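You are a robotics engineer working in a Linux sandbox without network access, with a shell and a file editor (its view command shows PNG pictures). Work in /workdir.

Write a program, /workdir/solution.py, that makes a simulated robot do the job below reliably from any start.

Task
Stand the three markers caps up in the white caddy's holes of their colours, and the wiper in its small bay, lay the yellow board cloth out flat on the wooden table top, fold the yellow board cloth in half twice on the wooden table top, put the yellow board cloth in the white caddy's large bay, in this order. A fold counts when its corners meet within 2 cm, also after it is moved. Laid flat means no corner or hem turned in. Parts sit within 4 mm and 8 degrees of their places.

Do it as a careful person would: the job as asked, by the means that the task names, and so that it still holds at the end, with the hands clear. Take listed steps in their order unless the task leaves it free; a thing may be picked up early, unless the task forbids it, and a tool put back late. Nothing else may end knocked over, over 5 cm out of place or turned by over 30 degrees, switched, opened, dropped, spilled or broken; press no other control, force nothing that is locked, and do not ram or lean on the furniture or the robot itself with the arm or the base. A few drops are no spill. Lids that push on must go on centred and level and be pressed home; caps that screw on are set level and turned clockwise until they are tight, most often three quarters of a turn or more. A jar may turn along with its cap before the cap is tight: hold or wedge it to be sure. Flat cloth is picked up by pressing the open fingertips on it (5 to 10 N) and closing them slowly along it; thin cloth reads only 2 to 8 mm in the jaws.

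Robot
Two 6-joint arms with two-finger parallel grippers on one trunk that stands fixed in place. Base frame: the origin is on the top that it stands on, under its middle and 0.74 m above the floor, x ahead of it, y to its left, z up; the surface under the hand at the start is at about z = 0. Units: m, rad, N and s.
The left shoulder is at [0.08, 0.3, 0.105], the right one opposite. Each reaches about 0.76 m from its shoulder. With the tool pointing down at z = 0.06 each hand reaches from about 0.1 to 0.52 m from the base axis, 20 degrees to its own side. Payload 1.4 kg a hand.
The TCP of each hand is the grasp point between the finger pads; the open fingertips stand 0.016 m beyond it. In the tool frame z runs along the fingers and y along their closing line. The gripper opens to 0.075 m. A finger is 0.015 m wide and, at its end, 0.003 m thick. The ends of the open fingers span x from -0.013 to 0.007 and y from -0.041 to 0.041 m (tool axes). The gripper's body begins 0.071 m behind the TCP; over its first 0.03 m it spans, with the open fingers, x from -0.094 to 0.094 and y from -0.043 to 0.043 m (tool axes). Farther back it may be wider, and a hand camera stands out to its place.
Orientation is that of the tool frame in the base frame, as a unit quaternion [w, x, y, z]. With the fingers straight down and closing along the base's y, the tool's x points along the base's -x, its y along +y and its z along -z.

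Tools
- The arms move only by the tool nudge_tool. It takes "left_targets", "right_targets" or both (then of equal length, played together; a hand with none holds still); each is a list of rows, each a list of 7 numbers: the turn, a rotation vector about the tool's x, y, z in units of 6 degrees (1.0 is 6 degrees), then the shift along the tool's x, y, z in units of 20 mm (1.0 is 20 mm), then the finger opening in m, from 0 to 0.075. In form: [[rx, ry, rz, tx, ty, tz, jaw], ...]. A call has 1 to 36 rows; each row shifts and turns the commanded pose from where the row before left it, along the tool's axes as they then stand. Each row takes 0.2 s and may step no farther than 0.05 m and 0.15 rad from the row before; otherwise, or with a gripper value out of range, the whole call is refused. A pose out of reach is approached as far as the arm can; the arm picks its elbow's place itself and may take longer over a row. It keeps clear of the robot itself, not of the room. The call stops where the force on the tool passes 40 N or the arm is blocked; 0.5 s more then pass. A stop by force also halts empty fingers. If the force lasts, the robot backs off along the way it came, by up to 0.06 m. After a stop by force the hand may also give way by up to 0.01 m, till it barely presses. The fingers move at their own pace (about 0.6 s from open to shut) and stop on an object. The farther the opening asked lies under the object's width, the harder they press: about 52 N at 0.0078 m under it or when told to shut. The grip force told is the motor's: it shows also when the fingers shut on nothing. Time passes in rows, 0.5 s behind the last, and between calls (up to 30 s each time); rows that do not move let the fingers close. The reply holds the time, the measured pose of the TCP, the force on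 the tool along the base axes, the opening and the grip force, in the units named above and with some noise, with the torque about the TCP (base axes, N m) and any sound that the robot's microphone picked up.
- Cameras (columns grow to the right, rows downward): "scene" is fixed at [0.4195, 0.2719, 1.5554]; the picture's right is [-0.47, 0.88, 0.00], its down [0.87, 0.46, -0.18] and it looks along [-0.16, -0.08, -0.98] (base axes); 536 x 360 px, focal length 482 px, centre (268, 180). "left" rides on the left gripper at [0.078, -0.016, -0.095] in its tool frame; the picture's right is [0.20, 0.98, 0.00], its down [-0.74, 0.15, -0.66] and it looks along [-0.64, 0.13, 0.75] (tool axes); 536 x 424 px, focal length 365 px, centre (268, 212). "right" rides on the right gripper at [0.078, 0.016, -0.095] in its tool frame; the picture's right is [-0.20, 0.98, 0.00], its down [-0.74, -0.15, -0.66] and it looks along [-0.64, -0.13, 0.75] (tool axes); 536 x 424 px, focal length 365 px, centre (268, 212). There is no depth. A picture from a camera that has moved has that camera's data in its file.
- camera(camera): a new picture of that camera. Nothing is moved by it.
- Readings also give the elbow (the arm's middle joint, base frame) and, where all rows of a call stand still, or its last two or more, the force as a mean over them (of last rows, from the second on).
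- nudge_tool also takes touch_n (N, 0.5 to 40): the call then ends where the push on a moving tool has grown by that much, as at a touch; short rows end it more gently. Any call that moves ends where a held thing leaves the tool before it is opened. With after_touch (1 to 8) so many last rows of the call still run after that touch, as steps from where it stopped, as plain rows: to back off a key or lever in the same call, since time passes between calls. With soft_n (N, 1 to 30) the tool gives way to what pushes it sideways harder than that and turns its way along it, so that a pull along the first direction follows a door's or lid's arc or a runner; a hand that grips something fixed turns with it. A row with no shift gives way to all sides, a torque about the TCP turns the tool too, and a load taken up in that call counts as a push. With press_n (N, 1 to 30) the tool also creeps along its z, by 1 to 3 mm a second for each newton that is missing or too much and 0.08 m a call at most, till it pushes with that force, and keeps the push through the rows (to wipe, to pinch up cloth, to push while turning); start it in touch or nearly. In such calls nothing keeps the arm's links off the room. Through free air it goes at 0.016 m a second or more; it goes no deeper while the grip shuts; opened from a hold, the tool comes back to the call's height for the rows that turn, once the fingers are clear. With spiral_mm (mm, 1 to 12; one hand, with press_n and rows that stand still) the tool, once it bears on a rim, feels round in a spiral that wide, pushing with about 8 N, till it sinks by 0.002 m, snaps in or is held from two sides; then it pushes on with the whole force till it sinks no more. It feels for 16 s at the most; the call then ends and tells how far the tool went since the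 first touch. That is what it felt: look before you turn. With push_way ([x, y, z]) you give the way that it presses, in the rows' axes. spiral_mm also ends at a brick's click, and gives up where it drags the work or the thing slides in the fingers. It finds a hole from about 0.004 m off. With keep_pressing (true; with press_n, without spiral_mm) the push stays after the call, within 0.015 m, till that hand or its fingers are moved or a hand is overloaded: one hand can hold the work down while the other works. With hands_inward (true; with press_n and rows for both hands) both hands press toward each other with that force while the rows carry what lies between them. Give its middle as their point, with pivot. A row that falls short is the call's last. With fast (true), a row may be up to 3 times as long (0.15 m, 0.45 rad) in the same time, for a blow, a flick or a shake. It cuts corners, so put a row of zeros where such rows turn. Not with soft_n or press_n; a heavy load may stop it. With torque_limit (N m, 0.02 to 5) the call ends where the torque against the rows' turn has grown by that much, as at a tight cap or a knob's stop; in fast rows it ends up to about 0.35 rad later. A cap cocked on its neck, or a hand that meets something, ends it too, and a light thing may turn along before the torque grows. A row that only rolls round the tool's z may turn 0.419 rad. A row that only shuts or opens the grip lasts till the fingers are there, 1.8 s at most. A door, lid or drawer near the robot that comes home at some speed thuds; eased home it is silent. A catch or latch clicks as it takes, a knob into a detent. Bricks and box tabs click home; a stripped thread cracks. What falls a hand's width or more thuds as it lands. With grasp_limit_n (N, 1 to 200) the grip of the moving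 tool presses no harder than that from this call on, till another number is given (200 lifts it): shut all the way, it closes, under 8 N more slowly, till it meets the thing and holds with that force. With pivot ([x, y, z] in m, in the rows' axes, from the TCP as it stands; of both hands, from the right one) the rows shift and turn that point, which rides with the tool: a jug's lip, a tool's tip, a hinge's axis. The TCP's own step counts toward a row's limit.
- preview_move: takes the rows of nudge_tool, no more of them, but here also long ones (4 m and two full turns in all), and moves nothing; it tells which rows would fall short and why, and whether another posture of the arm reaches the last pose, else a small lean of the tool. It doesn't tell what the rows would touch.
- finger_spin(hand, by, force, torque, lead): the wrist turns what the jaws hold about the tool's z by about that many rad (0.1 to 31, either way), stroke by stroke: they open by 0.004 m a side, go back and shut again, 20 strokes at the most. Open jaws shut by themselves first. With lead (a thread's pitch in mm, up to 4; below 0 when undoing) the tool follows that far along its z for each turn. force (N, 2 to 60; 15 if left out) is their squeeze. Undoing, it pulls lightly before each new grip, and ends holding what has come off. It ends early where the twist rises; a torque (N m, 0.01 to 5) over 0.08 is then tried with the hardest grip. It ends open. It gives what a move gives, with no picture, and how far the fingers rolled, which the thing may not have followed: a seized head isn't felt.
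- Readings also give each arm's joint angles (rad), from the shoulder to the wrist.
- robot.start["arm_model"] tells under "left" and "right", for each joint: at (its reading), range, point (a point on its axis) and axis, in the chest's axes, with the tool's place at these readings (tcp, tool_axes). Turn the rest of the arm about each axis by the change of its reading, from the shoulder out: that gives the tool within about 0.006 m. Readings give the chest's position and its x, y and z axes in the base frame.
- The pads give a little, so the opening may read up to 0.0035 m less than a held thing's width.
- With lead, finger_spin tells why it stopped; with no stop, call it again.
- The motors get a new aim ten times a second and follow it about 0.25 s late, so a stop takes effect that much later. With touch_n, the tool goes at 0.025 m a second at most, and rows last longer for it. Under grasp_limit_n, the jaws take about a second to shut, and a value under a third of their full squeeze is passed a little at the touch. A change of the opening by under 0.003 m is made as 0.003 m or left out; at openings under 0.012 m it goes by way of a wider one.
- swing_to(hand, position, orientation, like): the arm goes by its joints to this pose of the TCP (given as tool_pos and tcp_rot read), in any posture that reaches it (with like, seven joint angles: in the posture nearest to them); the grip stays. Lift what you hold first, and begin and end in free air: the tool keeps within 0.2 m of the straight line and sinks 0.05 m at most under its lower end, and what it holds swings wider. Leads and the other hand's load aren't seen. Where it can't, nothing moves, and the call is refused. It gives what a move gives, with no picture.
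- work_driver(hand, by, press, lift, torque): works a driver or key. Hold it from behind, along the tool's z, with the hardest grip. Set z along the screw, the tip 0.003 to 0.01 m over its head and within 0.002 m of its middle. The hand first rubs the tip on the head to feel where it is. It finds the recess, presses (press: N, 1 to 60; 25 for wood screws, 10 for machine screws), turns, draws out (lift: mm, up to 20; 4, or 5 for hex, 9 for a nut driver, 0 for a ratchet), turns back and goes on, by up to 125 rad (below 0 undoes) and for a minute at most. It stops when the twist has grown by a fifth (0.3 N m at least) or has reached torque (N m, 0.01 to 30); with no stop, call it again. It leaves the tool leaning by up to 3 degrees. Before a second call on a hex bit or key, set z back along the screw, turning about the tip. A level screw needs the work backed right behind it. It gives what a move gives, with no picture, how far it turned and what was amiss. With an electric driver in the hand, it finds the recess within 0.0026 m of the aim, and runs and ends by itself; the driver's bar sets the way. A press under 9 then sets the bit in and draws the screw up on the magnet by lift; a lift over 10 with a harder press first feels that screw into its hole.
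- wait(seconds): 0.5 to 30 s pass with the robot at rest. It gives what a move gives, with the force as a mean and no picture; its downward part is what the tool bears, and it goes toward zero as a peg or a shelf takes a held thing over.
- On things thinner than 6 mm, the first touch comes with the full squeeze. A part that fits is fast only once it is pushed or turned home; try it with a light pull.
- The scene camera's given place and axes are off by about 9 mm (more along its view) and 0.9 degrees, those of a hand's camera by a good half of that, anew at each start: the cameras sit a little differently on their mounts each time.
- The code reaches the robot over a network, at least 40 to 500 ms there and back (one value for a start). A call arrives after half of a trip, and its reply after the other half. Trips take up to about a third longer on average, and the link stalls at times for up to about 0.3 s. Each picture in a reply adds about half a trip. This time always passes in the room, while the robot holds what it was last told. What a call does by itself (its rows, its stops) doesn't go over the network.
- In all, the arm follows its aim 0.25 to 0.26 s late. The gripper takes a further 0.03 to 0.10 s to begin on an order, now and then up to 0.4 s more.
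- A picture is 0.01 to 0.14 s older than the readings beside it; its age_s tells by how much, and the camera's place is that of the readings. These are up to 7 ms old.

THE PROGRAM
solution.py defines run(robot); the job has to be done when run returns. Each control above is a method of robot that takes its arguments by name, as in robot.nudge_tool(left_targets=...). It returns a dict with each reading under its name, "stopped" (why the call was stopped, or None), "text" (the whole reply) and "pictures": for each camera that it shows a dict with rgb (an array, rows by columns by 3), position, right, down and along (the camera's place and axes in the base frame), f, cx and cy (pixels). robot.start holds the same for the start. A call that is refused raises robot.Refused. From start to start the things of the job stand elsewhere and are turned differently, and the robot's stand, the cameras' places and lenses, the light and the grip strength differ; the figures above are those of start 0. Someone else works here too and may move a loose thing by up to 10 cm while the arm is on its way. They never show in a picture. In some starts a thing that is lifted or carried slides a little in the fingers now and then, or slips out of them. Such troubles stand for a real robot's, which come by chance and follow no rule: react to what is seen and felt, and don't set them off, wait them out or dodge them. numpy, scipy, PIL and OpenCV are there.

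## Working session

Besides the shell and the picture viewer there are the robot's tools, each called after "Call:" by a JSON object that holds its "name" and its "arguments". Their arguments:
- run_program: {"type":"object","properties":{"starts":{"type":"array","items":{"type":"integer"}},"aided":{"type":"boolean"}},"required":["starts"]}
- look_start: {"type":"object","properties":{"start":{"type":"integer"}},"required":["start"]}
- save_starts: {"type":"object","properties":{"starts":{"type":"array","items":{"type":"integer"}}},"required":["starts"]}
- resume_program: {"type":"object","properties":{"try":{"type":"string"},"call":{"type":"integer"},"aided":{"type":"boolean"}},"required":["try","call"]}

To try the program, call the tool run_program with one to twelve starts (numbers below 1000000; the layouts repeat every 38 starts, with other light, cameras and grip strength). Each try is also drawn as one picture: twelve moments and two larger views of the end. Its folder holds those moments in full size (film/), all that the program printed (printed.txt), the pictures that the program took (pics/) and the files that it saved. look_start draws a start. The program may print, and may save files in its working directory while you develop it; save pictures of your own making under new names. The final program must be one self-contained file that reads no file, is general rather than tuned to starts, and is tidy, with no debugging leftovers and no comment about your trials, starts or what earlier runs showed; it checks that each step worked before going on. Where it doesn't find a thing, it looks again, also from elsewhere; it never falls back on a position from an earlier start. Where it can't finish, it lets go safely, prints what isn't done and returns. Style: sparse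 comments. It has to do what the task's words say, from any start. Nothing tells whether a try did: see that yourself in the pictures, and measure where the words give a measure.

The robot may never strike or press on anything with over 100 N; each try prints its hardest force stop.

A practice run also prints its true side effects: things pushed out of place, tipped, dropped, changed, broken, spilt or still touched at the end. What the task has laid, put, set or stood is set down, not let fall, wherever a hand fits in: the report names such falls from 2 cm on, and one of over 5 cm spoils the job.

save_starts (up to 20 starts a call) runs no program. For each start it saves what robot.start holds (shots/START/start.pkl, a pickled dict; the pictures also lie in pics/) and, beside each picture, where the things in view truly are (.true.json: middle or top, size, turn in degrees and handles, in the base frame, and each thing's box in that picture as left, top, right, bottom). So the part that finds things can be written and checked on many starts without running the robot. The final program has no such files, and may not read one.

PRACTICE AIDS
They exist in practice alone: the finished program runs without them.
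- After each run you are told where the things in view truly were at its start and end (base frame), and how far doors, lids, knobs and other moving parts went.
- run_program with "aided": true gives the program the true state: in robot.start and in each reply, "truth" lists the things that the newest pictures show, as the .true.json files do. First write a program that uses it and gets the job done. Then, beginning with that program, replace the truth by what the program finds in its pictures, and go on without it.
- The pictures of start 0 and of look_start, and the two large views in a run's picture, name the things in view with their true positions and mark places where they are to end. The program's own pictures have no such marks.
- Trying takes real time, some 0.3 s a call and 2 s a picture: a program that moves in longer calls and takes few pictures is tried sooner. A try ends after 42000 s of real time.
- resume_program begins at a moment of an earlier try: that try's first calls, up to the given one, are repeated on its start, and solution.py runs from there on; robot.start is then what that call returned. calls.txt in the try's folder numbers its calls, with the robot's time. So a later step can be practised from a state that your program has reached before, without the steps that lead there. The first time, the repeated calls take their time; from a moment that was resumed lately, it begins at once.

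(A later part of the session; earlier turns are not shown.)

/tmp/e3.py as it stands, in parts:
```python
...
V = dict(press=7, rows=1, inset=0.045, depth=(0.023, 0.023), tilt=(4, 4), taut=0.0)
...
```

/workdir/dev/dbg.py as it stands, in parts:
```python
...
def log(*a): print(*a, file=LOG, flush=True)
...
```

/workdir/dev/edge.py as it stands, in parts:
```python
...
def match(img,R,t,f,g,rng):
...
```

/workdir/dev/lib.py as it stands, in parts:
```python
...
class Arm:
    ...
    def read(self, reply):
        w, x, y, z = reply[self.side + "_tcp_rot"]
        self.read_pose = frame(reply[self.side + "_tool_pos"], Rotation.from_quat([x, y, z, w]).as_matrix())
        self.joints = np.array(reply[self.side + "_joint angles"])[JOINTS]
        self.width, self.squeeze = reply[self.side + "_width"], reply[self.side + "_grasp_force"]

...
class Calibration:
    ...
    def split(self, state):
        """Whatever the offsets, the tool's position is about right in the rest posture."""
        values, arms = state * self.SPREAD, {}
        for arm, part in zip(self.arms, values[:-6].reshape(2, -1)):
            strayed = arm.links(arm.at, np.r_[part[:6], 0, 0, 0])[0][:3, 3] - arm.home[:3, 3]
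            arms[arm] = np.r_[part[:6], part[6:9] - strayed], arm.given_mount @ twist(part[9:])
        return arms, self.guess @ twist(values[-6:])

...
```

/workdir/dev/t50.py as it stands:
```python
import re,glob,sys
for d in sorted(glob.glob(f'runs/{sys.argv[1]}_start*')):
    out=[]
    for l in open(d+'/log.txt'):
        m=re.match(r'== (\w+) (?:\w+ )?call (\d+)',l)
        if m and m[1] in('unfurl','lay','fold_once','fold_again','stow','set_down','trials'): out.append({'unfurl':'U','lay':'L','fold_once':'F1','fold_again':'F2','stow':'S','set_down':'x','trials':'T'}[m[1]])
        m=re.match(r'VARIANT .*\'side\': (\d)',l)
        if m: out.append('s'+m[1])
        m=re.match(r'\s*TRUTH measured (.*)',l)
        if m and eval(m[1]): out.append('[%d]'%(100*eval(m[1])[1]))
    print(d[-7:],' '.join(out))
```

Call:
{"name": "run_program", "arguments": {"starts": [82,83,84,85,86,87,88,89,90,91,92,93], "aided": true}}

```text
start 82: the program ran to its end; ended at 1582 s after 1042 calls; force stops 0; side effects: none; picture: runs/062_start82/film.png
truly, at the start (base frame, m): red board marker middle [0.384, 0.384, 0.01], turned 95.0 degrees; green board marker middle [0.336, 0.247, 0.01], turned 107.0 degrees; blue board marker middle [0.371, 0.32, 0.01], turned 105.0 degrees; orange board wiper middle [0.34, 0.507, 0.015], turned -178.0 degrees; yellow board cloth middle [0.189, 0.436, 0.018], its own corners [[0.189, 0.353, 0.001], [0.083, 0.466, 0.002], [0.147, 0.486, 0.019], [0.291, 0.414, 0.001]], 29% lying open; wooden table top top [0.151, 0.035, 0.0], turned 90.0 degrees; white caddy's large bay top [0.36, 0.665, 0.005], turned 90.0 degrees; blue t-shirt middle [0.267, -0.162, 0.025], its own corners (two of the hem, then the upper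 outer ends) [[0.353, -0.161, 0.002], [0.269, -0.129, 0.014], [0.29, -0.261, 0.001], [0.283, -0.088, 0.001]], the middle of its top edge [0.201, -0.249, 0.003], 19% lying open; folded blue t-shirt middle [0.315, -0.532, 0.031], turned 91.0 degrees; folded blue t-shirt middle [0.307, -0.537, 0.01], turned 89.0 degrees; white caddy middle [0.303, 0.665, 0.025], turned 90.0 degrees
truly, at the end (base frame, m): red board marker middle [0.171, 0.604, 0.072], turned 0.0 degrees; green board marker middle [0.171, 0.666, 0.072], turned 0.0 degrees; blue board marker middle [0.171, 0.726, 0.072], turned -1.0 degrees; orange board wiper middle [0.229, 0.666, 0.02], turned -90.0 degrees; yellow board cloth middle [0.331, 0.113, 0.002], its own corners [[0.187, -0.04, 0.003], [0.48, -0.027, 0.007], [0.478, 0.262, 0.003], [0.185, 0.254, 0.001]], 98% lying open; wooden table top top [0.151, 0.035, 0.0], turned 90.0 degrees; white caddy's large bay top [0.359, 0.665, 0.005], turned 90.0 degrees; blue t-shirt middle [0.267, -0.162, 0.025], its own corners (two of the hem, then the upper outer ends) [[0.353, -0.161, 0.002], [0.269, -0.129, 0.014], [0.29, -0.261, 0.001], [0.283, -0.088, 0.001]], the middle of its top edge [0.201, -0.249, 0.003], 19% lying open; white caddy middle [0.302, 0.665, 0.025], turned 90.0 degrees; folded blue t-shirt middle [0.315, -0.532, 0.031], turned 91.0 degrees; folded blue t-shirt middle [0.307, -0.537, 0.01], turned 89.0 degrees
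Stopped: the cloth could not be folded and put away. Not done: spreading, folding and stowing the cloth.

start 83: the program ran to its end; ended at 1664 s after 1023 calls; force stops 0; side effects: none; picture: runs/062_start83/film.png
truly, at the start (base frame, m): red board marker middle [0.395, 0.388, 0.01], turned 93.0 degrees; green board marker middle [0.312, 0.238, 0.01], turned 122.0 degrees; blue board marker middle [0.394, 0.434, 0.01], turned 88.0 degrees; orange board wiper middle [0.323, 0.507, 0.015], turned 165.0 degrees; yellow board cloth middle [0.189, 0.436, 0.018], its own corners [[0.189, 0.353, 0.001], [0.083, 0.466, 0.002], [0.147, 0.486, 0.019], [0.291, 0.414, 0.001]], 29% lying open; wooden table top top [0.151, 0.035, 0.0], turned 90.0 degrees; white caddy's large bay top [0.36, 0.665, 0.005], turned 90.0 degrees; blue t-shirt middle [0.267, -0.162, 0.025], its own corners (two of the hem, then the upper outer ends) [[0.353, -0.161, 0.002], [0.269, -0.129, 0.014], [0.29, -0.261, 0.001], [0.283, -0.088, 0.001]], the middle of its top edge [0.201, -0.249, 0.003], 19% lying open; folded blue t-shirt middle [0.315, -0.532, 0.031], turned 91.0 degrees; folded blue t-shirt middle [0.307, -0.537, 0.01], turned 89.0 degrees; white caddy middle [0.303, 0.665, 0.025], turned 90.0 degrees
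truly, at the end (base frame, m): red board marker middle [0.172, 0.604, 0.072], turned 4.0 degrees; green board marker middle [0.172, 0.666, 0.072], turned 9.0 degrees; blue board marker middle [0.173, 0.726, 0.072], turned 8.0 degrees; orange board wiper middle [0.229, 0.664, 0.02], turned -89.0 degrees; yellow board cloth middle [0.282, 0.169, 0.009], its own corners [[0.453, 0.262, 0.001], [0.2, 0.286, 0.02], [0.234, 0.073, 0.001], [0.351, 0.172, 0.001]], 54% lying open; wooden table top top [0.151, 0.035, 0.0], turned 90.0 degrees; white caddy's large bay top [0.36, 0.665, 0.005], turned 90.0 degrees; blue t-shirt middle [0.267, -0.162, 0.025], its own corners (two of the hem, then the upper outer ends) [[0.353, -0.161, 0.002], [0.269, -0.129, 0.014], [0.29, -0.261, 0.001], [0.283, -0.088, 0.001]], the middle of its top edge [0.201, -0.249, 0.003], 19% lying open; white caddy middle [0.303, 0.665, 0.025], turned 90.0 degrees; folded blue t-shirt middle [0.315, -0.532, 0.031], turned 91.0 degrees; folded blue t-shirt middle [0.307, -0.537, 0.01], turned 89.0 degrees
Stopped: the cloth could not be folded and put away. Not done: spreading, folding and stowing the cloth.

start 84: the program ran to its end; ended at 1563 s after 1015 calls; force stops 2, the hardest at 40 N; side effects: none; picture: runs/062_start84/film.png
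truly, at the start (base frame, m): red board marker middle [0.404, 0.375, 0.01], turned 93.0 degrees; blue board marker middle [0.4, 0.422, 0.01], turned 88.0 degrees; orange board wiper middle [0.373, 0.507, 0.015], turned -156.0 degrees; yellow board cloth middle [0.189, 0.436, 0.018], its own corners [[0.189, 0.353, 0.001], [0.083, 0.466, 0.002], [0.147, 0.486, 0.019], [0.291, 0.414, 0.001]], 29% lying open; wooden table top top [0.151, 0.035, 0.0], turned 90.0 degrees; white caddy's large bay top [0.36, 0.665, 0.005], turned 90.0 degrees; blue t-shirt middle [0.267, -0.162, 0.025], its own corners (two of the hem, then the upper outer ends) [[0.353, -0.161, 0.002], [0.269, -0.129, 0.014], [0.29, -0.261, 0.001], [0.283, -0.088, 0.001]], the middle of its top edge [0.201, -0.249, 0.003], 19% lying open; folded blue t-shirt middle [0.315, -0.532, 0.031], turned 91.0 degrees; folded blue t-shirt middle [0.307, -0.537, 0.01], turned 89.0 degrees; white caddy middle [0.303, 0.665, 0.025], turned 90.0 degrees
truly, at the end (base frame, m): red board marker middle [0.07, 0.134, 0.009], turned 146.0 degrees; green board marker middle [0.391, 0.353, 0.009], turned -127.0 degrees; blue board marker middle [0.353, 0.437, 0.009], turned -144.0 degrees; orange board wiper middle [0.096, 0.671, 0.015], turned -47.0 degrees; yellow board cloth middle [0.247, 0.177, 0.012], its own corners [[0.362, 0.141, 0.045], [0.179, 0.013, 0.016], [0.335, 0.213, 0.016], [0.151, 0.317, 0.001]], 37% lying open; wooden table top top [0.151, 0.035, 0.0], turned 90.0 degrees; white caddy's large bay top [0.465, -0.019, 0.005], turned 64.0 degrees; blue t-shirt middle [0.267, -0.163, 0.023], its own corners (two of the hem, then the upper outer ends) [[0.354, -0.164, 0.002], [0.269, -0.13, 0.014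], [0.29, -0.262, 0.001], [0.281, -0.091, 0.001]], the middle of its top edge [0.2, -0.249, 0.003], 19% lying open; folded blue t-shirt middle [0.315, -0.532, 0.031], turned 91.0 degrees; folded blue t-shirt middle [0.307, -0.537, 0.01], turned 89.0 degrees; white caddy middle [0.414, 0.006, 0.025], turned 64.0 degrees
Stopped: time. Not done: spreading, folding and stowing the cloth.

start 85: the program ran to its end; ended at 1314 s after 964 calls; force stops 0; side effects: none; picture: runs/062_start85/film.png
truly, at the start (base frame, m): red board marker middle [0.414, 0.278, 0.01], turned 93.0 degrees; green board marker middle [0.372, 0.364, 0.01], turned 95.0 degrees; blue board marker middle [0.268, 0.322, 0.01], turned 93.0 degrees; orange board wiper middle [0.402, 0.503, 0.015], turned 165.0 degrees; yellow board cloth middle [0.189, 0.436, 0.018], its own corners [[0.189, 0.353, 0.001], [0.083, 0.466, 0.002], [0.147, 0.486, 0.019], [0.291, 0.414, 0.001]], 29% lying open; wooden table top top [0.151, 0.035, 0.0], turned 90.0 degrees; white caddy's large bay top [0.36, 0.665, 0.005], turned 90.0 degrees; blue t-shirt middle [0.267, -0.162, 0.025], its own corners (two of the hem, then the upper outer ends) [[0.353, -0.161, 0.002], [0.269, -0.129, 0.014], [0.29, -0.261, 0.001], [0.283, -0.088, 0.001]], the middle of its top edge [0.201, -0.249, 0.003], 19% lying open; folded blue t-shirt middle [0.315, -0.532, 0.031], turned 91.0 degrees; folded blue t-shirt middle [0.307, -0.537, 0.01], turned 89.0 degrees; white caddy middle [0.303, 0.665, 0.025], turned 90.0 degrees
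truly, at the end (base frame, m): red board marker middle [0.172, 0.604, 0.072], turned 4.0 degrees; green board marker middle [0.171, 0.663, 0.072], turned 9.0 degrees; blue board marker middle [0.171, 0.724, 0.072], turned -1.0 degrees; orange board wiper middle [0.23, 0.666, 0.02], turned -90.0 degrees; yellow board cloth middle [0.372, 0.668, 0.01], its own corners [[0.432, 0.593, 0.006], [0.442, 0.607, 0.018], [0.438, 0.588, 0.007], [0.439, 0.597, 0.006]], 26% lying open; wooden table top top [0.151, 0.035, 0.0], turned 90.0 degrees; white caddy's large bay top [0.359, 0.665, 0.005], turned 90.0 degrees; blue t-shirt middle [0.267, -0.162, 0.025], its own corners (two of the hem, then the upper outer ends) [[0.353, -0.161, 0.002], [0.269, -0.129, 0.014], [0.29, -0.261, 0.001], [0.283, -0.088, 0.001]], the middle of its top edge [0.201, -0.249, 0.003], 19% lying open; white caddy middle [0.302, 0.665, 0.025], turned 90.0 degrees; folded blue t-shirt middle [0.315, -0.532, 0.031], turned 91.0 degrees; folded blue t-shirt middle [0.307, -0.537, 0.01], turned 89.0 degrees

start 86: the program ran to its end; ended at 1384 s after 990 calls; force stops 0; side effects: none; picture: runs/062_start86/film.png
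truly, at the start (base frame, m): red board marker middle [0.382, 0.38, 0.01], turned 99.0 degrees; green board marker middle [0.295, 0.218, 0.01], turned 59.0 degrees; blue board marker middle [0.381, 0.457, 0.01], turned 99.0 degrees; orange board wiper middle [0.338, 0.523, 0.015], turned 177.0 degrees; yellow board cloth middle [0.189, 0.436, 0.018], its own corners [[0.189, 0.353, 0.001], [0.083, 0.466, 0.002], [0.147, 0.486, 0.019], [0.291, 0.414, 0.001]], 29% lying open; wooden table top top [0.151, 0.035, 0.0], turned 90.0 degrees; white caddy's large bay top [0.36, 0.665, 0.005], turned 90.0 degrees; white caddy middle [0.303, 0.665, 0.025], turned 90.0 degrees; blue t-shirt middle [0.267, -0.162, 0.025], its own corners (two of the hem, then the upper outer ends) [[0.353, -0.161, 0.002], [0.269, -0.129, 0.014], [0.29, -0.261, 0.001], [0.283, -0.088, 0.001]], the middle of its top edge [0.201, -0.249, 0.003], 19% lying open; folded blue t-shirt middle [0.315, -0.532, 0.031], turned 91.0 degrees; folded blue t-shirt middle [0.307, -0.537, 0.01], turned 89.0 degrees
truly, at the end (base frame, m): green board marker middle [0.173, 0.663, 0.072], turned 1.0 degrees; blue board marker middle [0.173, 0.724, 0.072], turned 5.0 degrees; orange board wiper middle [0.23, 0.664, 0.02], turned -90.0 degrees; yellow board cloth middle [0.366, 0.652, 0.009], its own corners [[0.438, 0.602, 0.006], [0.426, 0.573, 0.015], [0.425, 0.573, 0.018], [0.417, 0.573, 0.026]], 28% lying open; wooden table top top [0.151, 0.035, 0.0], turned 90.0 degrees; white caddy's large bay top [0.36, 0.665, 0.005], turned 90.0 degrees; blue t-shirt middle [0.267, -0.162, 0.025], its own corners (two of the hem, then the upper outer ends) [[0.353, -0.161, 0.002], [0.269, -0.129, 0.014], [0.29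, -0.261, 0.001], [0.283, -0.088, 0.001]], the middle of its top edge [0.201, -0.249, 0.003], 19% lying open; white caddy middle [0.304, 0.665, 0.025], turned 90.0 degrees; folded blue t-shirt middle [0.315, -0.532, 0.031], turned 91.0 degrees; folded blue t-shirt middle [0.307, -0.537, 0.01], turned 89.0 degrees

start 87: the program ran to its end; ended at 1388 s after 866 calls; force stops 0; side effects: none; picture: runs/062_start87/film.png
truly, at the start (base frame, m): red board marker middle [0.397, 0.256, 0.01], turned 131.0 degrees; green board marker middle [0.404, 0.385, 0.01], turned 85.0 degrees; blue board marker middle [0.383, 0.433, 0.01], turned 93.0 degrees; orange board wiper middle [0.331, 0.498, 0.015], turned 173.0 degrees; yellow board cloth middle [0.189, 0.436, 0.018], its own corners [[0.189, 0.353, 0.001], [0.083, 0.466, 0.002], [0.147, 0.486, 0.019], [0.291, 0.414, 0.001]], 29% lying open; wooden table top top [0.151, 0.035, 0.0], turned 90.0 degrees; white caddy's large bay top [0.36, 0.665, 0.005], turned 90.0 degrees; blue t-shirt middle [0.267, -0.162, 0.025], its own corners (two of the hem, then the upper outer ends) [[0.353, -0.161, 0.002], [0.269, -0.129, 0.014], [0.29, -0.261, 0.001], [0.283, -0.088, 0.001]], the middle of its top edge [0.201, -0.249, 0.003], 19% lying open; folded blue t-shirt middle [0.315, -0.532, 0.031], turned 91.0 degrees; folded blue t-shirt middle [0.307, -0.537, 0.01], turned 89.0 degrees; white caddy middle [0.303, 0.665, 0.025], turned 90.0 degrees
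truly, at the end (base frame, m): red board marker middle [0.173, 0.606, 0.072], turned 4.0 degrees; green board marker middle [0.173, 0.665, 0.072], turned -2.0 degrees; blue board marker middle [0.173, 0.726, 0.072], turned 4.0 degrees; orange board wiper middle [0.23, 0.664, 0.02], turned -89.0 degrees; yellow board cloth middle [0.372, 0.676, 0.011], its own corners [[0.44, 0.604, 0.006], [0.42, 0.655, 0.012], [0.433, 0.607, 0.006], [0.452, 0.617, 0.016]], 26% lying open; wooden table top top [0.151, 0.035, 0.0], turned 90.0 degrees; white caddy's large bay top [0.36, 0.665, 0.005], turned 90.0 degrees; blue t-shirt middle [0.267, -0.162, 0.025], its own corners (two of the hem, then the upper outer ends) [[0.353, -0.161, 0.002], [0.269, -0.129, 0.014], [0.29, -0.261, 0.001], [0.283, -0.088, 0.001]], the middle of its top edge [0.201, -0.249, 0.003], 19% lying open; white caddy middle [0.304, 0.665, 0.025], turned 90.0 degrees; folded blue t-shirt middle [0.315, -0.532, 0.031], turned 91.0 degrees; folded blue t-shirt middle [0.307, -0.537, 0.01], turned 89.0 degrees

start 88: the simulator could not run this start; take another

start 89: the simulator could not run this start; take another

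start 90: the program ran to its end; ended at 1722 s after 1026 calls; force stops 0; side effects: none; picture: runs/062_start90/film.png
truly, at the start (base frame, m): red board marker middle [0.292, 0.251, 0.01], turned 91.0 degrees; green board marker middle [0.29, 0.312, 0.01], turned 91.0 degrees; blue board marker middle [0.398, 0.405, 0.01], turned 63.0 degrees; orange board wiper middle [0.39, 0.503, 0.015], turned -169.0 degrees; yellow board cloth middle [0.189, 0.436, 0.018], its own corners [[0.189, 0.353, 0.001], [0.083, 0.466, 0.002], [0.147, 0.486, 0.019], [0.291, 0.414, 0.001]], 29% lying open; wooden table top top [0.151, 0.035, 0.0], turned 90.0 degrees; white caddy's large bay top [0.36, 0.665, 0.005], turned 90.0 degrees; blue t-shirt middle [0.267, -0.162, 0.025], its own corners (two of the hem, then the upper outer ends) [[0.353, -0.161, 0.002], [0.269, -0.129, 0.014], [0.29, -0.261, 0.001], [0.283, -0.088, 0.001]], the middle of its top edge [0.201, -0.249, 0.003], 19% lying open; folded blue t-shirt middle [0.315, -0.532, 0.031], turned 91.0 degrees; folded blue t-shirt middle [0.307, -0.537, 0.01], turned 89.0 degrees; white caddy middle [0.303, 0.665, 0.025], turned 90.0 degrees
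truly, at the end (base frame, m): red board marker middle [0.173, 0.603, 0.072], turned 4.0 degrees; green board marker middle [0.173, 0.664, 0.072], turned 5.0 degrees; blue board marker middle [0.173, 0.724, 0.072], turned 5.0 degrees; orange board wiper middle [0.232, 0.666, 0.02], turned -90.0 degrees; yellow board cloth middle [0.305, 0.157, 0.003], its own corners [[0.226, 0.011, 0.014], [0.439, 0.011, 0.001], [0.44, 0.306, 0.004], [0.2, 0.238, 0.009]], 81% lying open; wooden table top top [0.151, 0.035, 0.0], turned 90.0 degrees; white caddy's large bay top [0.361, 0.665, 0.005], turned 90.0 degrees; blue t-shirt middle [0.267, -0.162, 0.025], its own corners (two of the hem, then the upper outer ends) [[0.353, -0.161, 0.002], [0.269, -0.129, 0.014], [0.29, -0.261, 0.001], [0.283, -0.088, 0.001]], the middle of its top edge [0.201, -0.249, 0.003], 19% lying open; white caddy middle [0.304, 0.665, 0.025], turned 90.0 degrees; folded blue t-shirt middle [0.315, -0.532, 0.031], turned 91.0 degrees; folded blue t-shirt middle [0.307, -0.537, 0.01], turned 89.0 degrees
Stopped: time. Not done: spreading, folding and stowing the cloth.

start 91: the simulator could not run this start; take another

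start 92: the program ran to its end; ended at 982 s after 616 calls; force stops 0; side effects: none; picture: runs/062_start92/film.png
truly, at the start (base frame, m): red board marker middle [0.337, 0.257, 0.01], turned 81.0 degrees; green board marker middle [0.39, 0.321, 0.01], turned 103.0 degrees; blue board marker middle [0.396, 0.399, 0.01], turned 84.0 degrees; orange board wiper middle [0.314, 0.506, 0.015], turned 168.0 degrees; yellow board cloth middle [0.189, 0.436, 0.018], its own corners [[0.189, 0.353, 0.001], [0.083, 0.466, 0.002], [0.147, 0.486, 0.019], [0.291, 0.414, 0.001]], 29% lying open; wooden table top top [0.151, 0.035, 0.0], turned 90.0 degrees; white caddy's large bay top [0.36, 0.665, 0.005], turned 90.0 degrees; blue t-shirt middle [0.267, -0.162, 0.025], its own corners (two of the hem, then the upper outer ends) [[0.353, -0.161, 0.002], [0.269, -0.129, 0.014], [0.29, -0.261, 0.001], [0.283, -0.088, 0.001]], the middle of its top edge [0.201, -0.249, 0.003], 19% lying open; folded blue t-shirt middle [0.315, -0.532, 0.031], turned 91.0 degrees; folded blue t-shirt middle [0.307, -0.537, 0.01], turned 89.0 degrees; white caddy middle [0.303, 0.665, 0.025], turned 90.0 degrees
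truly, at the end (base frame, m): red board marker middle [0.173, 0.606, 0.072], turned 3.0 degrees; green board marker middle [0.173, 0.667, 0.072], turned 3.0 degrees; blue board marker middle [0.172, 0.725, 0.072], turned 3.0 degrees; orange board wiper middle [0.231, 0.667, 0.02], turned -90.0 degrees; yellow board cloth middle [0.349, 0.12, 0.002], its own corners [[0.494, -0.031, 0.001], [0.199, -0.006, 0.001], [0.202, 0.262, 0.001], [0.486, 0.258, 0.001]], 96% lying open; wooden table top top [0.151, 0.035, 0.0], turned 90.0 degrees; white caddy's large bay top [0.36, 0.665, 0.005], turned 90.0 degrees; blue t-shirt middle [0.267, -0.162, 0.025], its own corners (two of the hem, then the upper outer ends) [[0.353, -0.161, 0.002], [0.269, -0.129, 0.014], [0.29, -0.261, 0.001], [0.283, -0.088, 0.001]], the middle of its top edge [0.201, -0.249, 0.003], 19% lying open; white caddy middle [0.304, 0.665, 0.025], turned 90.0 degrees; folded blue t-shirt middle [0.315, -0.532, 0.031], turned 91.0 degrees; folded blue t-shirt middle [0.307, -0.537, 0.01], turned 89.0 degrees
Stopped: the cloth could not be folded and put away. Not done: spreading, folding and stowing the cloth.

start 93: the program ran to its end; ended at 1567 s after 1072 calls; force stops 0; side effects: none; picture: runs/062_start93/film.png
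truly, at the start (base frame, m): red board marker middle [0.368, 0.292, 0.01], turned 93.0 degrees; green board marker middle [0.416, 0.364, 0.01], turned 91.0 degrees; blue board marker middle [0.379, 0.43, 0.01], turned 102.0 degrees; orange board wiper middle [0.362, 0.52, 0.015], turned -167.0 degrees; yellow board cloth middle [0.189, 0.436, 0.018], its own corners [[0.189, 0.353, 0.001], [0.083, 0.466, 0.002], [0.147, 0.486, 0.019], [0.291, 0.414, 0.001]], 29% lying open; wooden table top top [0.151, 0.035, 0.0], turned 90.0 degrees; white caddy's large bay top [0.36, 0.665, 0.005], turned 90.0 degrees; blue t-shirt middle [0.267, -0.162, 0.025], its own corners (two of the hem, then the upper outer ends) [[0.353, -0.161, 0.002], [0.269, -0.129, 0.014], [0.29, -0.261, 0.001], [0.283, -0.088, 0.001]], the middle of its top edge [0.201, -0.249, 0.003], 19% lying open; folded blue t-shirt middle [0.315, -0.532, 0.031], turned 91.0 degrees; folded blue t-shirt middle [0.307, -0.537, 0.01], turned 89.0 degrees; white caddy middle [0.303, 0.665, 0.025], turned 90.0 degrees
truly, at the end (base frame, m): red board marker middle [0.171, 0.605, 0.072], turned 0.0 degrees; green board marker middle [0.171, 0.666, 0.072], turned -3.0 degrees; blue board marker middle [0.17, 0.726, 0.072], turned -2.0 degrees; orange board wiper middle [0.228, 0.666, 0.02], turned -90.0 degrees; yellow board cloth middle [0.414, 0.099, 0.003], its own corners [[0.463, 0.25, 0.008], [0.487, 0.245, 0.001], [0.5, -0.044, 0.006], [0.484, -0.041, 0.003]], 54% lying open; wooden table top top [0.151, 0.035, 0.0], turned 90.0 degrees; white caddy's large bay top [0.359, 0.665, 0.005], turned 90.0 degrees; blue t-shirt middle [0.268, -0.161, 0.025], its own corners (two of the hem, then the upper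 outer ends) [[0.353, -0.161, 0.002], [0.269, -0.129, 0.014], [0.29, -0.261, 0.001], [0.283, -0.088, 0.001]], the middle of its top edge [0.201, -0.249, 0.003], 19% lying open; white caddy middle [0.302, 0.665, 0.025], turned 90.0 degrees; folded blue t-shirt middle [0.315, -0.532, 0.031], turned 91.0 degrees; folded blue t-shirt middle [0.307, -0.537, 0.01], turned 89.0 degrees
Stopped: the cloth could not be folded and put away. Not done: spreading, folding and stowing the cloth.
```

```bash
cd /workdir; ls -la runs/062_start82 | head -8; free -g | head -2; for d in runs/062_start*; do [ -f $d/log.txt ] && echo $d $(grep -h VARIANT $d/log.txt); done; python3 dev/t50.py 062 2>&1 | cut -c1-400
```

```text
total 34624
drwxr-xr-x   4 agent agent     4096 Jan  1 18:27 .
drwxr-xr-x 143 agent agent     4096 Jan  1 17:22 ..
-rw-r--r--   1 agent agent    22658 Jan  1  1970 calls.txt
drwxr-xr-x   2 agent agent     4096 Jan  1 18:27 film
-rw-r--r--   1 agent agent  1438807 Jan  1  1970 film.png
-rw-r--r--   1 agent agent   109743 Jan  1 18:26 log.txt
drwxr-xr-x   2 agent agent    28672 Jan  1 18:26 pics
               total        used        free      shared  buff/cache   available
Mem:               3           0           3           0           0           3
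runs/062_start82 VARIANT stroke1=True, follow2=0, follow3=0.02 17:21:53
runs/062_start83 VARIANT stroke1=False, follow2=0.018, follow3=0.02 17:21:54
runs/062_start84 VARIANT stroke1=True, follow2=0.018, follow3=0.036 17:22:03
runs/062_start85 VARIANT stroke1=True, follow2=0.018, follow3=0.02 17:21:54
runs/062_start86 VARIANT stroke1=False, follow2=0.018, follow3=0.036 17:22:03
runs/062_start87 VARIANT stroke1=False, follow2=0, follow3=0.028 17:21:54
runs/062_start88 VARIANT stroke1=False, follow2=0, follow3=0.02 17:21:53
runs/062_start89 VARIANT stroke1=True, follow2=0.018, follow3=0.028 17:22:02
runs/062_start90 VARIANT stroke1=True, follow2=0, follow3=0.028 17:21:54
runs/062_start91 VARIANT stroke1=False, follow2=0, follow3=0.036 17:22:02
runs/062_start92 VARIANT stroke1=True, follow2=0, follow3=0.036 17:22:03
runs/062_start93 VARIANT stroke1=False, follow2=0.018, follow3=0.028 17:22:02
start82 [28] U L [50] U L [71] L [80] L [78] U L [70] L [94] L [93] U L [72] L [86] L [99] [100] F1 [52] F2 [28] S [28] U x [28] U L [84] L [81] U L [97] [98] F1 [49] F2 [28] U L [80] L [98] x
start83 [28] U L [35] U L [79] L [98] [99] L [96] [96] L [88] U L [87] L [93] L [89] U x [30] U L [82] L [82] U L [83] L [93] L [95] L [95] [96] L [95] [97] L [93] [96] U L [52] U L x
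start84 [28] U L [68] L [69] U L [91] L [99] [100] F1 [51] F2 [28] S [28] U x [31] U x [16] U L x [44] U x [38] U L [44] U L [71] x [66] L [75] L [75] U x x
start85 [28] U L [81] L [99] [99] F1 [52] F2 [33] U x [26] U L x [55] U L [93] [98] L [96] [99] F1 [50] F2 [28] U L [99] [100] L [98] [100] F1 [51] F2 [28] S [26]
start86 [28] U L [76] L [98] [99] F1 [52] F2 x [44] U x [45] U L [89] L [99] [99] F1 [51] F2 [28] U x [20] U L [46] U L [90] L [94] L [98] [100] L [97] [99] F1 [51] F2 [27] S [28]
start87 [28] U x [31] U x [28] U x [40] U L [59] U L [72] L [98] [97] F1 [52] U L [90] L [98] [99] F1 [51] U L [81] L [97] [99] F1 [48] F2 [26] S [26]
start88 [28] U L [70] L [79] L [99] [100] F1 [50] F2 [26] S [26] U x [19] U L x [65] U L [79] L [98] [100] F1 [52] F2 [27] S [28] U
start89 [28] U x [51] U x [35] U L [62] x [60] U L [89] L [97] [98] F1 [56] L [53] U x [36] U L [87] L [92] L [94] U
start90 [28] U L [64] L [72] L [73] U L [88] L [87] U L [83] L [98] [98] F1 [48] F2 [24] S [24] U x [31] U L [71] L [70] U L [93] L [78] U L [76] L [92] L [98] [97] F1 [50] F2 [32] U L x
start91 [28] U L [84] L [99] [100] F1 [51] F2 [27] S [28] U x [18] U L [42] U L [80] L [99] [99] F1 [50] F2 [27] S
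start92 [28] U L [69] L [84] L [85] U L [92] L x x x x x x x x x x x x [57] U L [84] L [96] x [96] x [96] x [96] x [96] U L [90] L x
start93 [28] U L [79] L [97] [98] F1 [53] F2 [27] S [26] U x [19] U x [33] U L [82] L [97] [98] L [98] [97] F1 [51] F2 [33] U L [78] L [95] [98] F1 [51] F2 [35] U L [86] L [97] [98] F1 x
```

```bash
cd /workdir && cat > dev/t68.py <<'E'
import re,glob,sys,numpy as np
from itertools import combinations
what=sys.argv[2]
for d in sorted(sum([glob.glob(f'runs/{r}_start*') for r in sys.argv[1].split(',')],[])):
    L=open(d+'/log.txt').read().splitlines(); order=None; stage=None; row=None; V={}
    for i,l in enumerate(L):
        if l.startswith('VARIANT'): V=eval('dict(%s)'%l[8:-9])
        if l.startswith('=='):
            if row: print(row); row=None
            stage=l.split()[1]
            if stage==what: row='%s %4s %s'%(d.split('start')[1],l.split()[3],V.get(sys.argv[3]) if len(sys.argv)>3 else '')
        m=re.match(r'\s*TRUTH ([\w ]+?) (\[.*)',l)
        if m and eval(m[2]):
            C=np.array(eval(m[2])[0])
            if m[1]=='FLAT':
                o=np.argsort(C[:,0]); order=sorted(o[:2],key=lambda k:-C[k,1])+sorted(o[2:],key=lambda k:C[k,1])
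            if row and order is not None:
                NL,NR,FR,FL=C[order]; f=lambda v:'%4d%4d%3d'%tuple(v); mx=max(np.linalg.norm(a-b) for a,b in combinations(C,2))
                if what=='fold_once' and m[1] in('before','RESULT fold_once'): row+=' |%s L%s R%s'%(m[1][:3],f(NL-FL),f(NR-FR))+(' FR%s FL%s top %d'%(f(FR),f(FL),eval(m[2])[2]*1000) if m[1][0]=='R' else '')
                if what=='fold_again' and m[1]=='RESULT fold_again': row+=' | NR%s NL%s FL%s  NL-FL%s max %d top %d'%(f(NR-FR),f(NL-FR),f(FL-FR),f(NL-FL),mx,eval(m[2])[2]*1000)
                if what=='stow' and m[1] in('hover','closed','lowered','RESULT stow','RESULT nudged'): row+='\n    %-14s FR%s | NR%s NL%s FL%s  NL-FL%s max %d top %d'%(m[1],f(FR),f(NR-FR),f(NL-FR),f(FL-FR),f(NL-FL),mx,eval(m[2])[2]*1000)
        if row and l.startswith('SCOOP'): s=eval(l[6:]); row+=' [g%.0f w%.1f]'%(s['true_gap'],s['w'])
        if row and '!!' in l: row+=l[:50]
    if row: print(row)
E
python3 dev/t68.py 062 fold_once stroke1 | sort -k3,3 -s; python3 dev/t68.py 062 fold_again follow2 | sort -k3,3 -s
```

```text
86  264 False [g10 w1.8] [g10 w1.5] |bef L  -1   4  1 R  -3   4  9 |RES L  -1   4  1 R  -4   4  9 FR 488 -12  1 FL 465 279  1 top 10
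86  499 False [g8 w1.8] [g9 w0.3] |bef L   1  -3  2 R   0   7  6 |RES L   1  -2  1 R   0   7  6 FR 472 -35  1 FL 465 258  4 top 12
86  863 False [g10 w1.8] [g12 w1.5] |bef L   1  -3  1 R  -1   7  1 |RES L   1  -2  0 R  -1   6  1 FR 475 -25  2 FL 478 269  5 top 12
87  429 False [g10 w0.0] [g9 w1.8] [g9 w1.8] |bef L  29 -10-15 R -14  16 20 |RES L  32 -19 -8 R -13  13 19 FR 476 -48  1 FL 449 244  9 top 20
87  585 False [g9 w0.0] [g9 w1.8] [g9 w2.0] |bef L  39 -42 -8 R -21  -7 19 |RES L  37 -42-12 R -21  -7 19 FR 471 -33  1 FL 426 250 15 top 25
87  735 False [g9 w1.6] [g10 w2.0] |bef L   2   0 20 R  22  26  0 |RES L   7   6 19 R  26  16  0 FR 445 -73  1 FL 440 207  5 top 24
88  266 False [g10 w1.6] [g9 w0.0] [g8 w1.6] |bef L   0   1  5 R  -2   7  6 |RES L   1   1  4 R   0   7  6 FR 465 -23  1 FL 458 270  1 top 11
88  599 False [g10 w1.6] [g9 w0.0] [g8 w0.4] |bef L  -2  -6  2 R -11   1  5 |RES L  -2  -5  2 R -11   1  5 FR 483 -12  1 FL 464 281  4 top 15
91  251 False [g9 w0.8] [g10 w1.6] |bef L   0 -13  2 R  -1   5  7 |RES L  -1 -12  2 R  -1   4  7 FR 489 -11  1 FL 471 282  1 top 15
91  601 False [g10 w1.6] [g9 w1.6] |bef L   4  -2  2 R  23  18 -1 |RES L   4  -2  3 R  23  18 -1 FR 481 -21  3 FL 469 272  5 top 16
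93  242 False [g8 w1.8] [g10 w1.8] |bef L  -1  -4  2 R   2   6  3 |RES L   0   2  2 R   2   6  3 FR 459 -21  1 FL 459 273  1 top 10
93  655 False [g10 w0.5] [g10 w1.8] |bef L  -3  -1  2 R  -4  -1  3 |RES L  -2   0  2 R  -4  -1  3 FR 455 -39  1 FL 481 254  4 top 28
93  854 False [g10 w1.8] [g9 w1.8] |bef L  -4   3  0 R  -2   2  6 |RES L  -4   4  0 R  -2   2  6 FR 468 -24  2 FL 464 268  1 top 11
93 1041 False [g10 w0.6] [g10 w1.8] |bef L -23   4 12 R -16   2 -3  !! put_away the cloth could not be folded and pu
82  538 True [g10 w1.8] [g10 w1.8] |bef L  -5 -17  4 R -19  -4  0 |RES L  -9  -5  4 R -18  -5  0 FR 489 -44  1 FL 478 251  1 top 16
82  876 True [g9 w1.4] [g11 w1.8] |bef L -38 -10 24 R -40   4  4 |RES L -43   3 20 R -39  14  4 FR 458   9  1 FL 506 297  8 top 28
84  315 True [g10 w1.7] [g9 w1.7] |bef L  -1  -5  3 R  -4   8 11 |RES L  -2   0  2 R  -2   2  3 FR 483 -29  1 FL 462 268  1 top 10
85  306 True [g10 w1.0] [g9 w1.6] |bef L   6  -9  4 R  -5  -3  5 |RES L   5  -3  4 R  -5  -4  1 FR 486   2  2 FL 473 297  1 top 11
85  631 True [g11 w1.7] [g9 w1.8] |bef L  -7  -2 12 R  -6   6 12 |RES L -11   2  9 R  -4   6 10 FR 479 -42  2 FL 480 256  1 top 15
85  833 True [g9 w1.7] [g10 w1.6] |bef L  -5   3  2 R   7  15  0 |RES L  -5   4  2 R   8   9  0 FR 464 -42  1 FL 484 255  2 top 15
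89  414 True [g10 w1.9] [g10 w1.4] |bef L  83 -33 -5 R  13 -19  0 |RES L  81 -17 -5 R  12 -22  0 FR 478  -8  1 FL 414 278  6 top 17
90  409 True [g9 w1.7] [g9 w1.7] |bef L -30 -11  9 R -48  -2  4 |RES L -30 -11  7 R -52  -9  3 FR 508 -36  1 FL 468 259  1 top 15
90  891 True [g9 w1.7] [g10 w1.7] |bef L -29 -41 -2 R   2   6 -1 |RES L -25 -39 -1 R  11  12 -2 FR 487   3  3 FL 471 295  3 top 20
82  583 0 [g8 w2.1] | NR -16  -5  1 NL  -1 -25  2 FL  -1  -7  6  NL-FL   0 -18 -4 max 25 top 22
82  915 0 [g7 w2.1] | NR -33  19  3 NL -62 -17 -1 FL  48 106-37  NL-FL-110-123 36 max 168 top 36
87  777 0 [g8 w2.3] | NR  29  11  0 NL  11  -6  0 FL   0  17 11  NL-FL  11 -23-11 max 31 top 33
88  315 0 [g9 w2.0] | NR   1   3  2 NL  -1  -2  2 FL   1   6  6  NL-FL  -2  -8 -4 max 9 top 18
88  650 0 [g10 w2.3] | NR -13  -3  2 NL  -4  -4  4 FL   0   2  7  NL-FL  -4  -6 -3 max 14 top 21
90  458 0 [g9 w2.0] | NR -51 -14  5 NL -35 -13  7 FL  -9   7 17  NL-FL -26 -20-10 max 53 top 35
90  938 0 [g10 w1.7] | NR  13   9 -3 NL -38  22 18 FL  35 146-32  NL-FL -73-124 50 max 153 top 28
91  295 0 [g8 w2.0] | NR  -1   3  2 NL   3  -2  2 FL   3  25  7  NL-FL   0 -27 -5 max 27 top 22
91  643 0 [g9 w2.3] | NR  22  17 -1 NL  20  -2 -1 FL  18  10  5  NL-FL   2 -12 -6 max 27 top 24
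84  364 0.018 [g7 w3.1] | NR  -1   9  2 NL  -7 -14  0 FL   9   1 20  NL-FL -16 -15-20 max 29 top 26
85  353 0.018 [g9 w2.0] | NR  -5  -4  2 NL  -6  -7  3 FL  33 150-12  NL-FL -39-157 15 max 162 top 31
85  680 0.018 [g8 w3.0] | NR   0  18  3 NL -22 -24 -1 FL -68  71  4  NL-FL  46 -95 -5 max 105 top 38
85  880 0.018 [g10 w2.2] | NR   8   5  0 NL   8 -13  0 FL  11   5 11  NL-FL  -3 -18-11 max 21 top 27
86  306 0.018 [g8 w1.8]  !! fold_over a layer was left behind
86  541 0.018 [g6 w2.5] | NR   1   6  2 NL -12 -26  3 FL  -1   3  5  NL-FL -11 -29 -2 max 34 top 34
86  905 0.018 [g10 w2.7] | NR  -1   3  2 NL  -4  -5  8 FL   0   5  5  NL-FL  -4 -10  3 max 11 top 25
93  287 0.018 [g8 w2.2] | NR   2   5  2 NL   3   0  9 FL   3   6 13  NL-FL   0  -6 -4 max 14 top 14
93  697 0.018 [g8 w1.9] | NR  -5  -1  3 NL -15  21 10 FL  -8 212  0  NL-FL  -7-191 10 max 213 top 30
93  896 0.018 [g9 w1.8] | NR  -2   2  5 NL   2   9 13 FL  57 142 -5  NL-FL -55-133 18 max 153 top 26
```

```bash
cd /workdir && python3 dev/t68.py 062 stow follow3
```

```text
82  620 0.02
    hover          FR 487 -34  1 | NR -16  -5  1 NL  -1 -25  2 FL  -1  -7  6  NL-FL   0 -18 -4 max 25 top 22
    closed         FR 484 -47  1 | NR -17  -4  1 NL  -2 -25  2 FL   0  -7  5  NL-FL  -2 -18 -3 max 25 top 35 [g14 w2.1]
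    lowered        FR 441 618  6 | NR -16  -3  1 NL  -1 -23  2 FL   4   3  3  NL-FL  -5 -26 -1 max 26 top 55
    RESULT stow    FR 441 618  6 | NR -16  -2  1 NL  -1 -23  2 FL   4   4  3  NL-FL  -5 -27 -1 max 27 top 28
    RESULT nudged  FR 440 613  6 | NR -16  -3  1 NL  -2 -23  2 FL   4   3  3  NL-FL  -6 -26 -1 max 26 top 28
    RESULT nudged  FR 435 615  6 | NR -16  -3  1 NL  -2 -23  2 FL   3   3  3  NL-FL  -5 -26 -1 max 26 top 28
84  403 0.036
    hover          FR 472 -16  1 | NR  -1   9  2 NL  -7 -14  0 FL   9   1 20  NL-FL -16 -15-20 max 29 top 26
    closed         FR 466 -47  1 | NR   0   8  2 NL  -8 -15  0 FL   9   3 19  NL-FL -17 -18-19 max 31 top 41 [g11 w2.0]
    lowered        FR 433 593  6 | NR  -1   5  2 NL  -9 -20  4 FL   4   5 16  NL-FL -13 -25-12 max 30 top 43
    RESULT stow    FR 433 599  6 | NR  -1   5  2 NL -10 -20  0 FL   5   3 13  NL-FL -15 -23-13 max 30 top 31
    RESULT nudged  FR 431 592  6 | NR  -1   5  2 NL  -9 -19  0 FL   5   2 12  NL-FL -14 -21-12 max 27 top 31
    RESULT nudged  FR 429 592  6 | NR  -2   5  2 NL -10 -19  0 FL   5   2 12  NL-FL -15 -21-12 max 28 top 31
85  915 0.02
    hover          FR 464 -41  1 | NR   8   5  0 NL   8 -13  0 FL  11   5 11  NL-FL  -3 -18-11 max 21 top 27
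    closed         FR 464 -43  1 | NR   8   5  0 NL   7 -12  0 FL  10   6 11  NL-FL  -3 -18-11 max 21 top 36 [g11 w8.0]
    lowered        FR 426 597  6 | NR   6   4  0 NL   5  -5  2 FL   8  16 12  NL-FL  -3 -21-10 max 23 top 43
    RESULT stow    FR 426 597  6 | NR   6   4  0 NL   5  -5  1 FL   9  15 12  NL-FL  -4 -20-11 max 23 top 30
    RESULT nudged  FR 423 590  6 | NR   7   4  0 NL   6  -5  1 FL  10  15 12  NL-FL  -4 -20-11 max 23 top 29
    RESULT nudged  FR 432 593  6 | NR   7   4  0 NL   6  -5  1 FL  10  14 12  NL-FL  -4 -19-11 max 22 top 29
86  944 0.036
    hover          FR 472 -35  1 | NR  -1   3  2 NL  -4  -5  8 FL   0   5  5  NL-FL  -4 -10  3 max 11 top 25
    closed         FR 468 -57  1 | NR  -1   2  2 NL  -5  -5  9 FL   4  17  2  NL-FL  -9 -22  7 max 24 top 44 [g12 w2.0]
    lowered        FR 418 573 10 | NR  -2   1  1 NL  -9   0  9 FL  11  34 -4  NL-FL -20 -34 13 max 41 top 45
    RESULT stow    FR 418 573 10 | NR  -2   1  1 NL  -9   0  9 FL  11  33 -4  NL-FL -20 -33 13 max 40 top 26
    RESULT nudged  FR 419 573 14 | NR  -2   0  2 NL -10   0 11 FL  11  28 -8  NL-FL -21 -28 19 max 39 top 26
    RESULT nudged  FR 426 573 15 | NR  -1   0  3 NL  -9   0 11 FL  12  29 -9  NL-FL -21 -29 20 max 41 top 26
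87  816 0.028
    hover          FR 448 -83  1 | NR  29  11  0 NL  11  -6  0 FL   0  17 11  NL-FL  11 -23-11 max 31 top 33
    closed         FR 446 -96  1 | NR  29  10  0 NL  10  -4  0 FL  -4  36  6  NL-FL  14 -40 -6 max 42 top 42 [g13 w3.4]
    lowered        FR 429 607  6 | NR  23  11  9 NL   8  -4  0 FL -15  42  5  NL-FL  23 -46 -5 max 51 top 46
    RESULT stow    FR 429 607  6 | NR  23  11  9 NL   8  -4  0 FL -15  42  5  NL-FL  23 -46 -5 max 51 top 39
    RESULT nudged  FR 429 605  6 | NR  23  11  9 NL   8  -4  0 FL -14  45  5  NL-FL  22 -49 -5 max 53 top 28
    RESULT nudged  FR 433 607  6 | NR  19  10 10 NL   7  -3  0 FL -13  48  6  NL-FL  20 -51 -6 max 55 top 29
88  354 0.02
    hover          FR 464 -25  1 | NR   1   3  2 NL  -1  -2  2 FL   1   6  6  NL-FL  -2  -8 -4 max 9 top 18
    closed         FR 472 -28  1 | NR   0   2  2 NL  -1  -1  2 FL   4  19  6  NL-FL  -5 -20 -4 max 21 top 48 [g13 w2.3]
    lowered        FR 451 614 24 | NR   0   3  5 NL  -1   0  7 FL   4  22  9  NL-FL  -5 -22 -2 max 24 top 53
    RESULT stow    FR 451 614 24 | NR   0   3  6 NL  -1   0  8 FL   4  22  9  NL-FL  -5 -22 -1 max 24 top 33
    RESULT nudged  FR 451 606 19 | NR   0   3  6 NL  -1   0  8 FL   0  21 12  NL-FL  -1 -21 -4 max 24 top 31
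    RESULT nudged  FR 451 608 16 | NR   0   2  5 NL  -1  -1  7 FL   0  21 11  NL-FL  -1 -22 -4 max 23 top 27
88  687 0.02
    hover          FR 483 -17  1 | NR -13  -3  2 NL  -4  -4  4 FL   0   2  7  NL-FL  -4  -6 -3 max 14 top 21
    closed         FR 484 -24  1 | NR -13  -4  2 NL  -4  -5  4 FL   0   3  8  NL-FL  -4  -8 -4 max 15 top 22 [g11 w0.0]
    hover          FR 484 -24  1 | NR -13  -4  2 NL  -4  -5  4 FL   0   3  8  NL-FL  -4  -8 -4 max 15 top 22
    closed         FR 484 -33  1 | NR -13  -3  2 NL  -4  -4  4 FL   0   4  8  NL-FL  -4  -8 -4 max 15 top 22 [g14 w0.0]
    hover          FR 484 -33  1 | NR -13  -3  2 NL  -4  -4  4 FL   0   4  8  NL-FL  -4  -8 -4 max 15 top 22
    closed         FR 485 -42  1 | NR -13  -4  2 NL  -6  -5  3 FL   5  17  7  NL-FL -11 -22 -4 max 28 top 32 [g14 w2.0]
    lowered        FR 444 588  6 | NR -12  -4  2 NL  -8  -3  5 FL  10  41 25  NL-FL -18 -44-20 max 55 top 31
    RESULT stow    FR 444 587  6 | NR -12  -3  2 NL  -8  -2  6 FL  10  33 25  NL-FL -18 -35-19 max 48 top 31
    RESULT nudged  FR 440 580  6 | NR -12  -3  2 NL  -8  -3  6 FL  12  32 23  NL-FL -20 -35-17 max 47 top 29
    RESULT nudged  FR 436 581  6 | NR -13  -3  2 NL  -8  -2  5 FL  14  33  8  NL-FL -22 -35 -3 max 45 top 28
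90  495 0.028
    hover          FR 520 -59 -1 | NR -51 -14  5 NL -35 -13  7 FL  -9   7 17  NL-FL -26 -20-10 max 53 top 35
    closed         FR 518 -66 -1 | NR -50 -14  5 NL -34 -13  7 FL  -8   8 16  NL-FL -26 -21 -9 max 52 top 41 [g9 w3.9]
    lowered        FR 428 613  6 | NR -53  -1  3 NL -39  -3  5 FL  -7  11  9  NL-FL -32 -14 -4 max 53 top 49
    RESULT stow    FR 428 612  6 | NR -53   0  4 NL -39  -3  5 FL  -7  10  9  NL-FL -32 -13 -4 max 53 top 32
    RESULT nudged  FR 430 609  6 | NR -54  -2  3 NL -40  -4  5 FL  -8  10  9  NL-FL -32 -14 -4 max 54 top 32
    RESULT nudged  FR 437 611  6 | NR -54  -1  4 NL -40  -3  5 FL  -8  10  8  NL-FL -32 -13 -3 max 54 top 32
91  334 0.036
    hover          FR 482  -8  1 | NR  -1   3  2 NL   3  -2  2 FL   3  25  7  NL-FL   0 -27 -5 max 27 top 22
    closed         FR 486 -27  1 | NR   0   2  2 NL   2  -3  2 FL   6  20  8  NL-FL  -4 -23 -6 max 24 top 41 [g9 w4.7]
    lowered        FR 425 602  6 | NR   1   3  2 NL   3   2  4 FL  13  21  4  NL-FL -10 -19  0 max 25 top 32
    RESULT stow    FR 425 602  6 | NR   1   3  2 NL   3   2  4 FL  13  21  4  NL-FL -10 -19  0 max 25 top 25
    RESULT nudged  FR 423 598  6 | NR   1   3  2 NL   3   1  4 FL  13  20  5  NL-FL -10 -19 -1 max 24 top 25
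    RESULT nudged  FR 430 601  6 | NR   1   3  2 NL   3   1  4 FL  14  22  4  NL-FL -11 -21  0 max 26 top 25
91  682 0.036
    hover          FR 482 -29  2 | NR  22  17 -1 NL  20  -2 -1 FL  18  10  5  NL-FL   2 -12 -6 max 27 top 24
    closed         FR 486 -47  1 | NR  21  17  0 NL  20  -1  0 FL  18  14  7  NL-FL   2 -15 -7 max 27 top 44 [g11 w3.1]
93  324 0.028
    hover          FR 459 -19  1 | NR   2   5  2 NL   3   0  9 FL   3   6 13  NL-FL   0  -6 -4 max 14 top 14
    closed         FR 465 -29  1 | NR   1   4  2 NL   1  -1 11 FL   9  19 11  NL-FL  -8 -20  0 max 23 top 50 [g12 w2.2]
    lowered        FR 450 607  6 | NR   0   2  2 NL   0   2 17 FL   1  23 22  NL-FL  -1 -21 -5 max 31 top 58
    RESULT stow    FR 451 601  6 | NR   0   3  3 NL   0   3 19 FL   0  25 25  NL-FL   0 -22 -6 max 35 top 31
    RESULT nudged  FR 450 596  6 | NR   0   2  3 NL   0   3 18 FL   1  24 24  NL-FL  -1 -21 -6 max 33 top 30
    RESULT nudged  FR 446 598  6 | NR   1   2  3 NL   1   3 18 FL   5  24 20  NL-FL  -4 -21 -2 max 31 top 26
```

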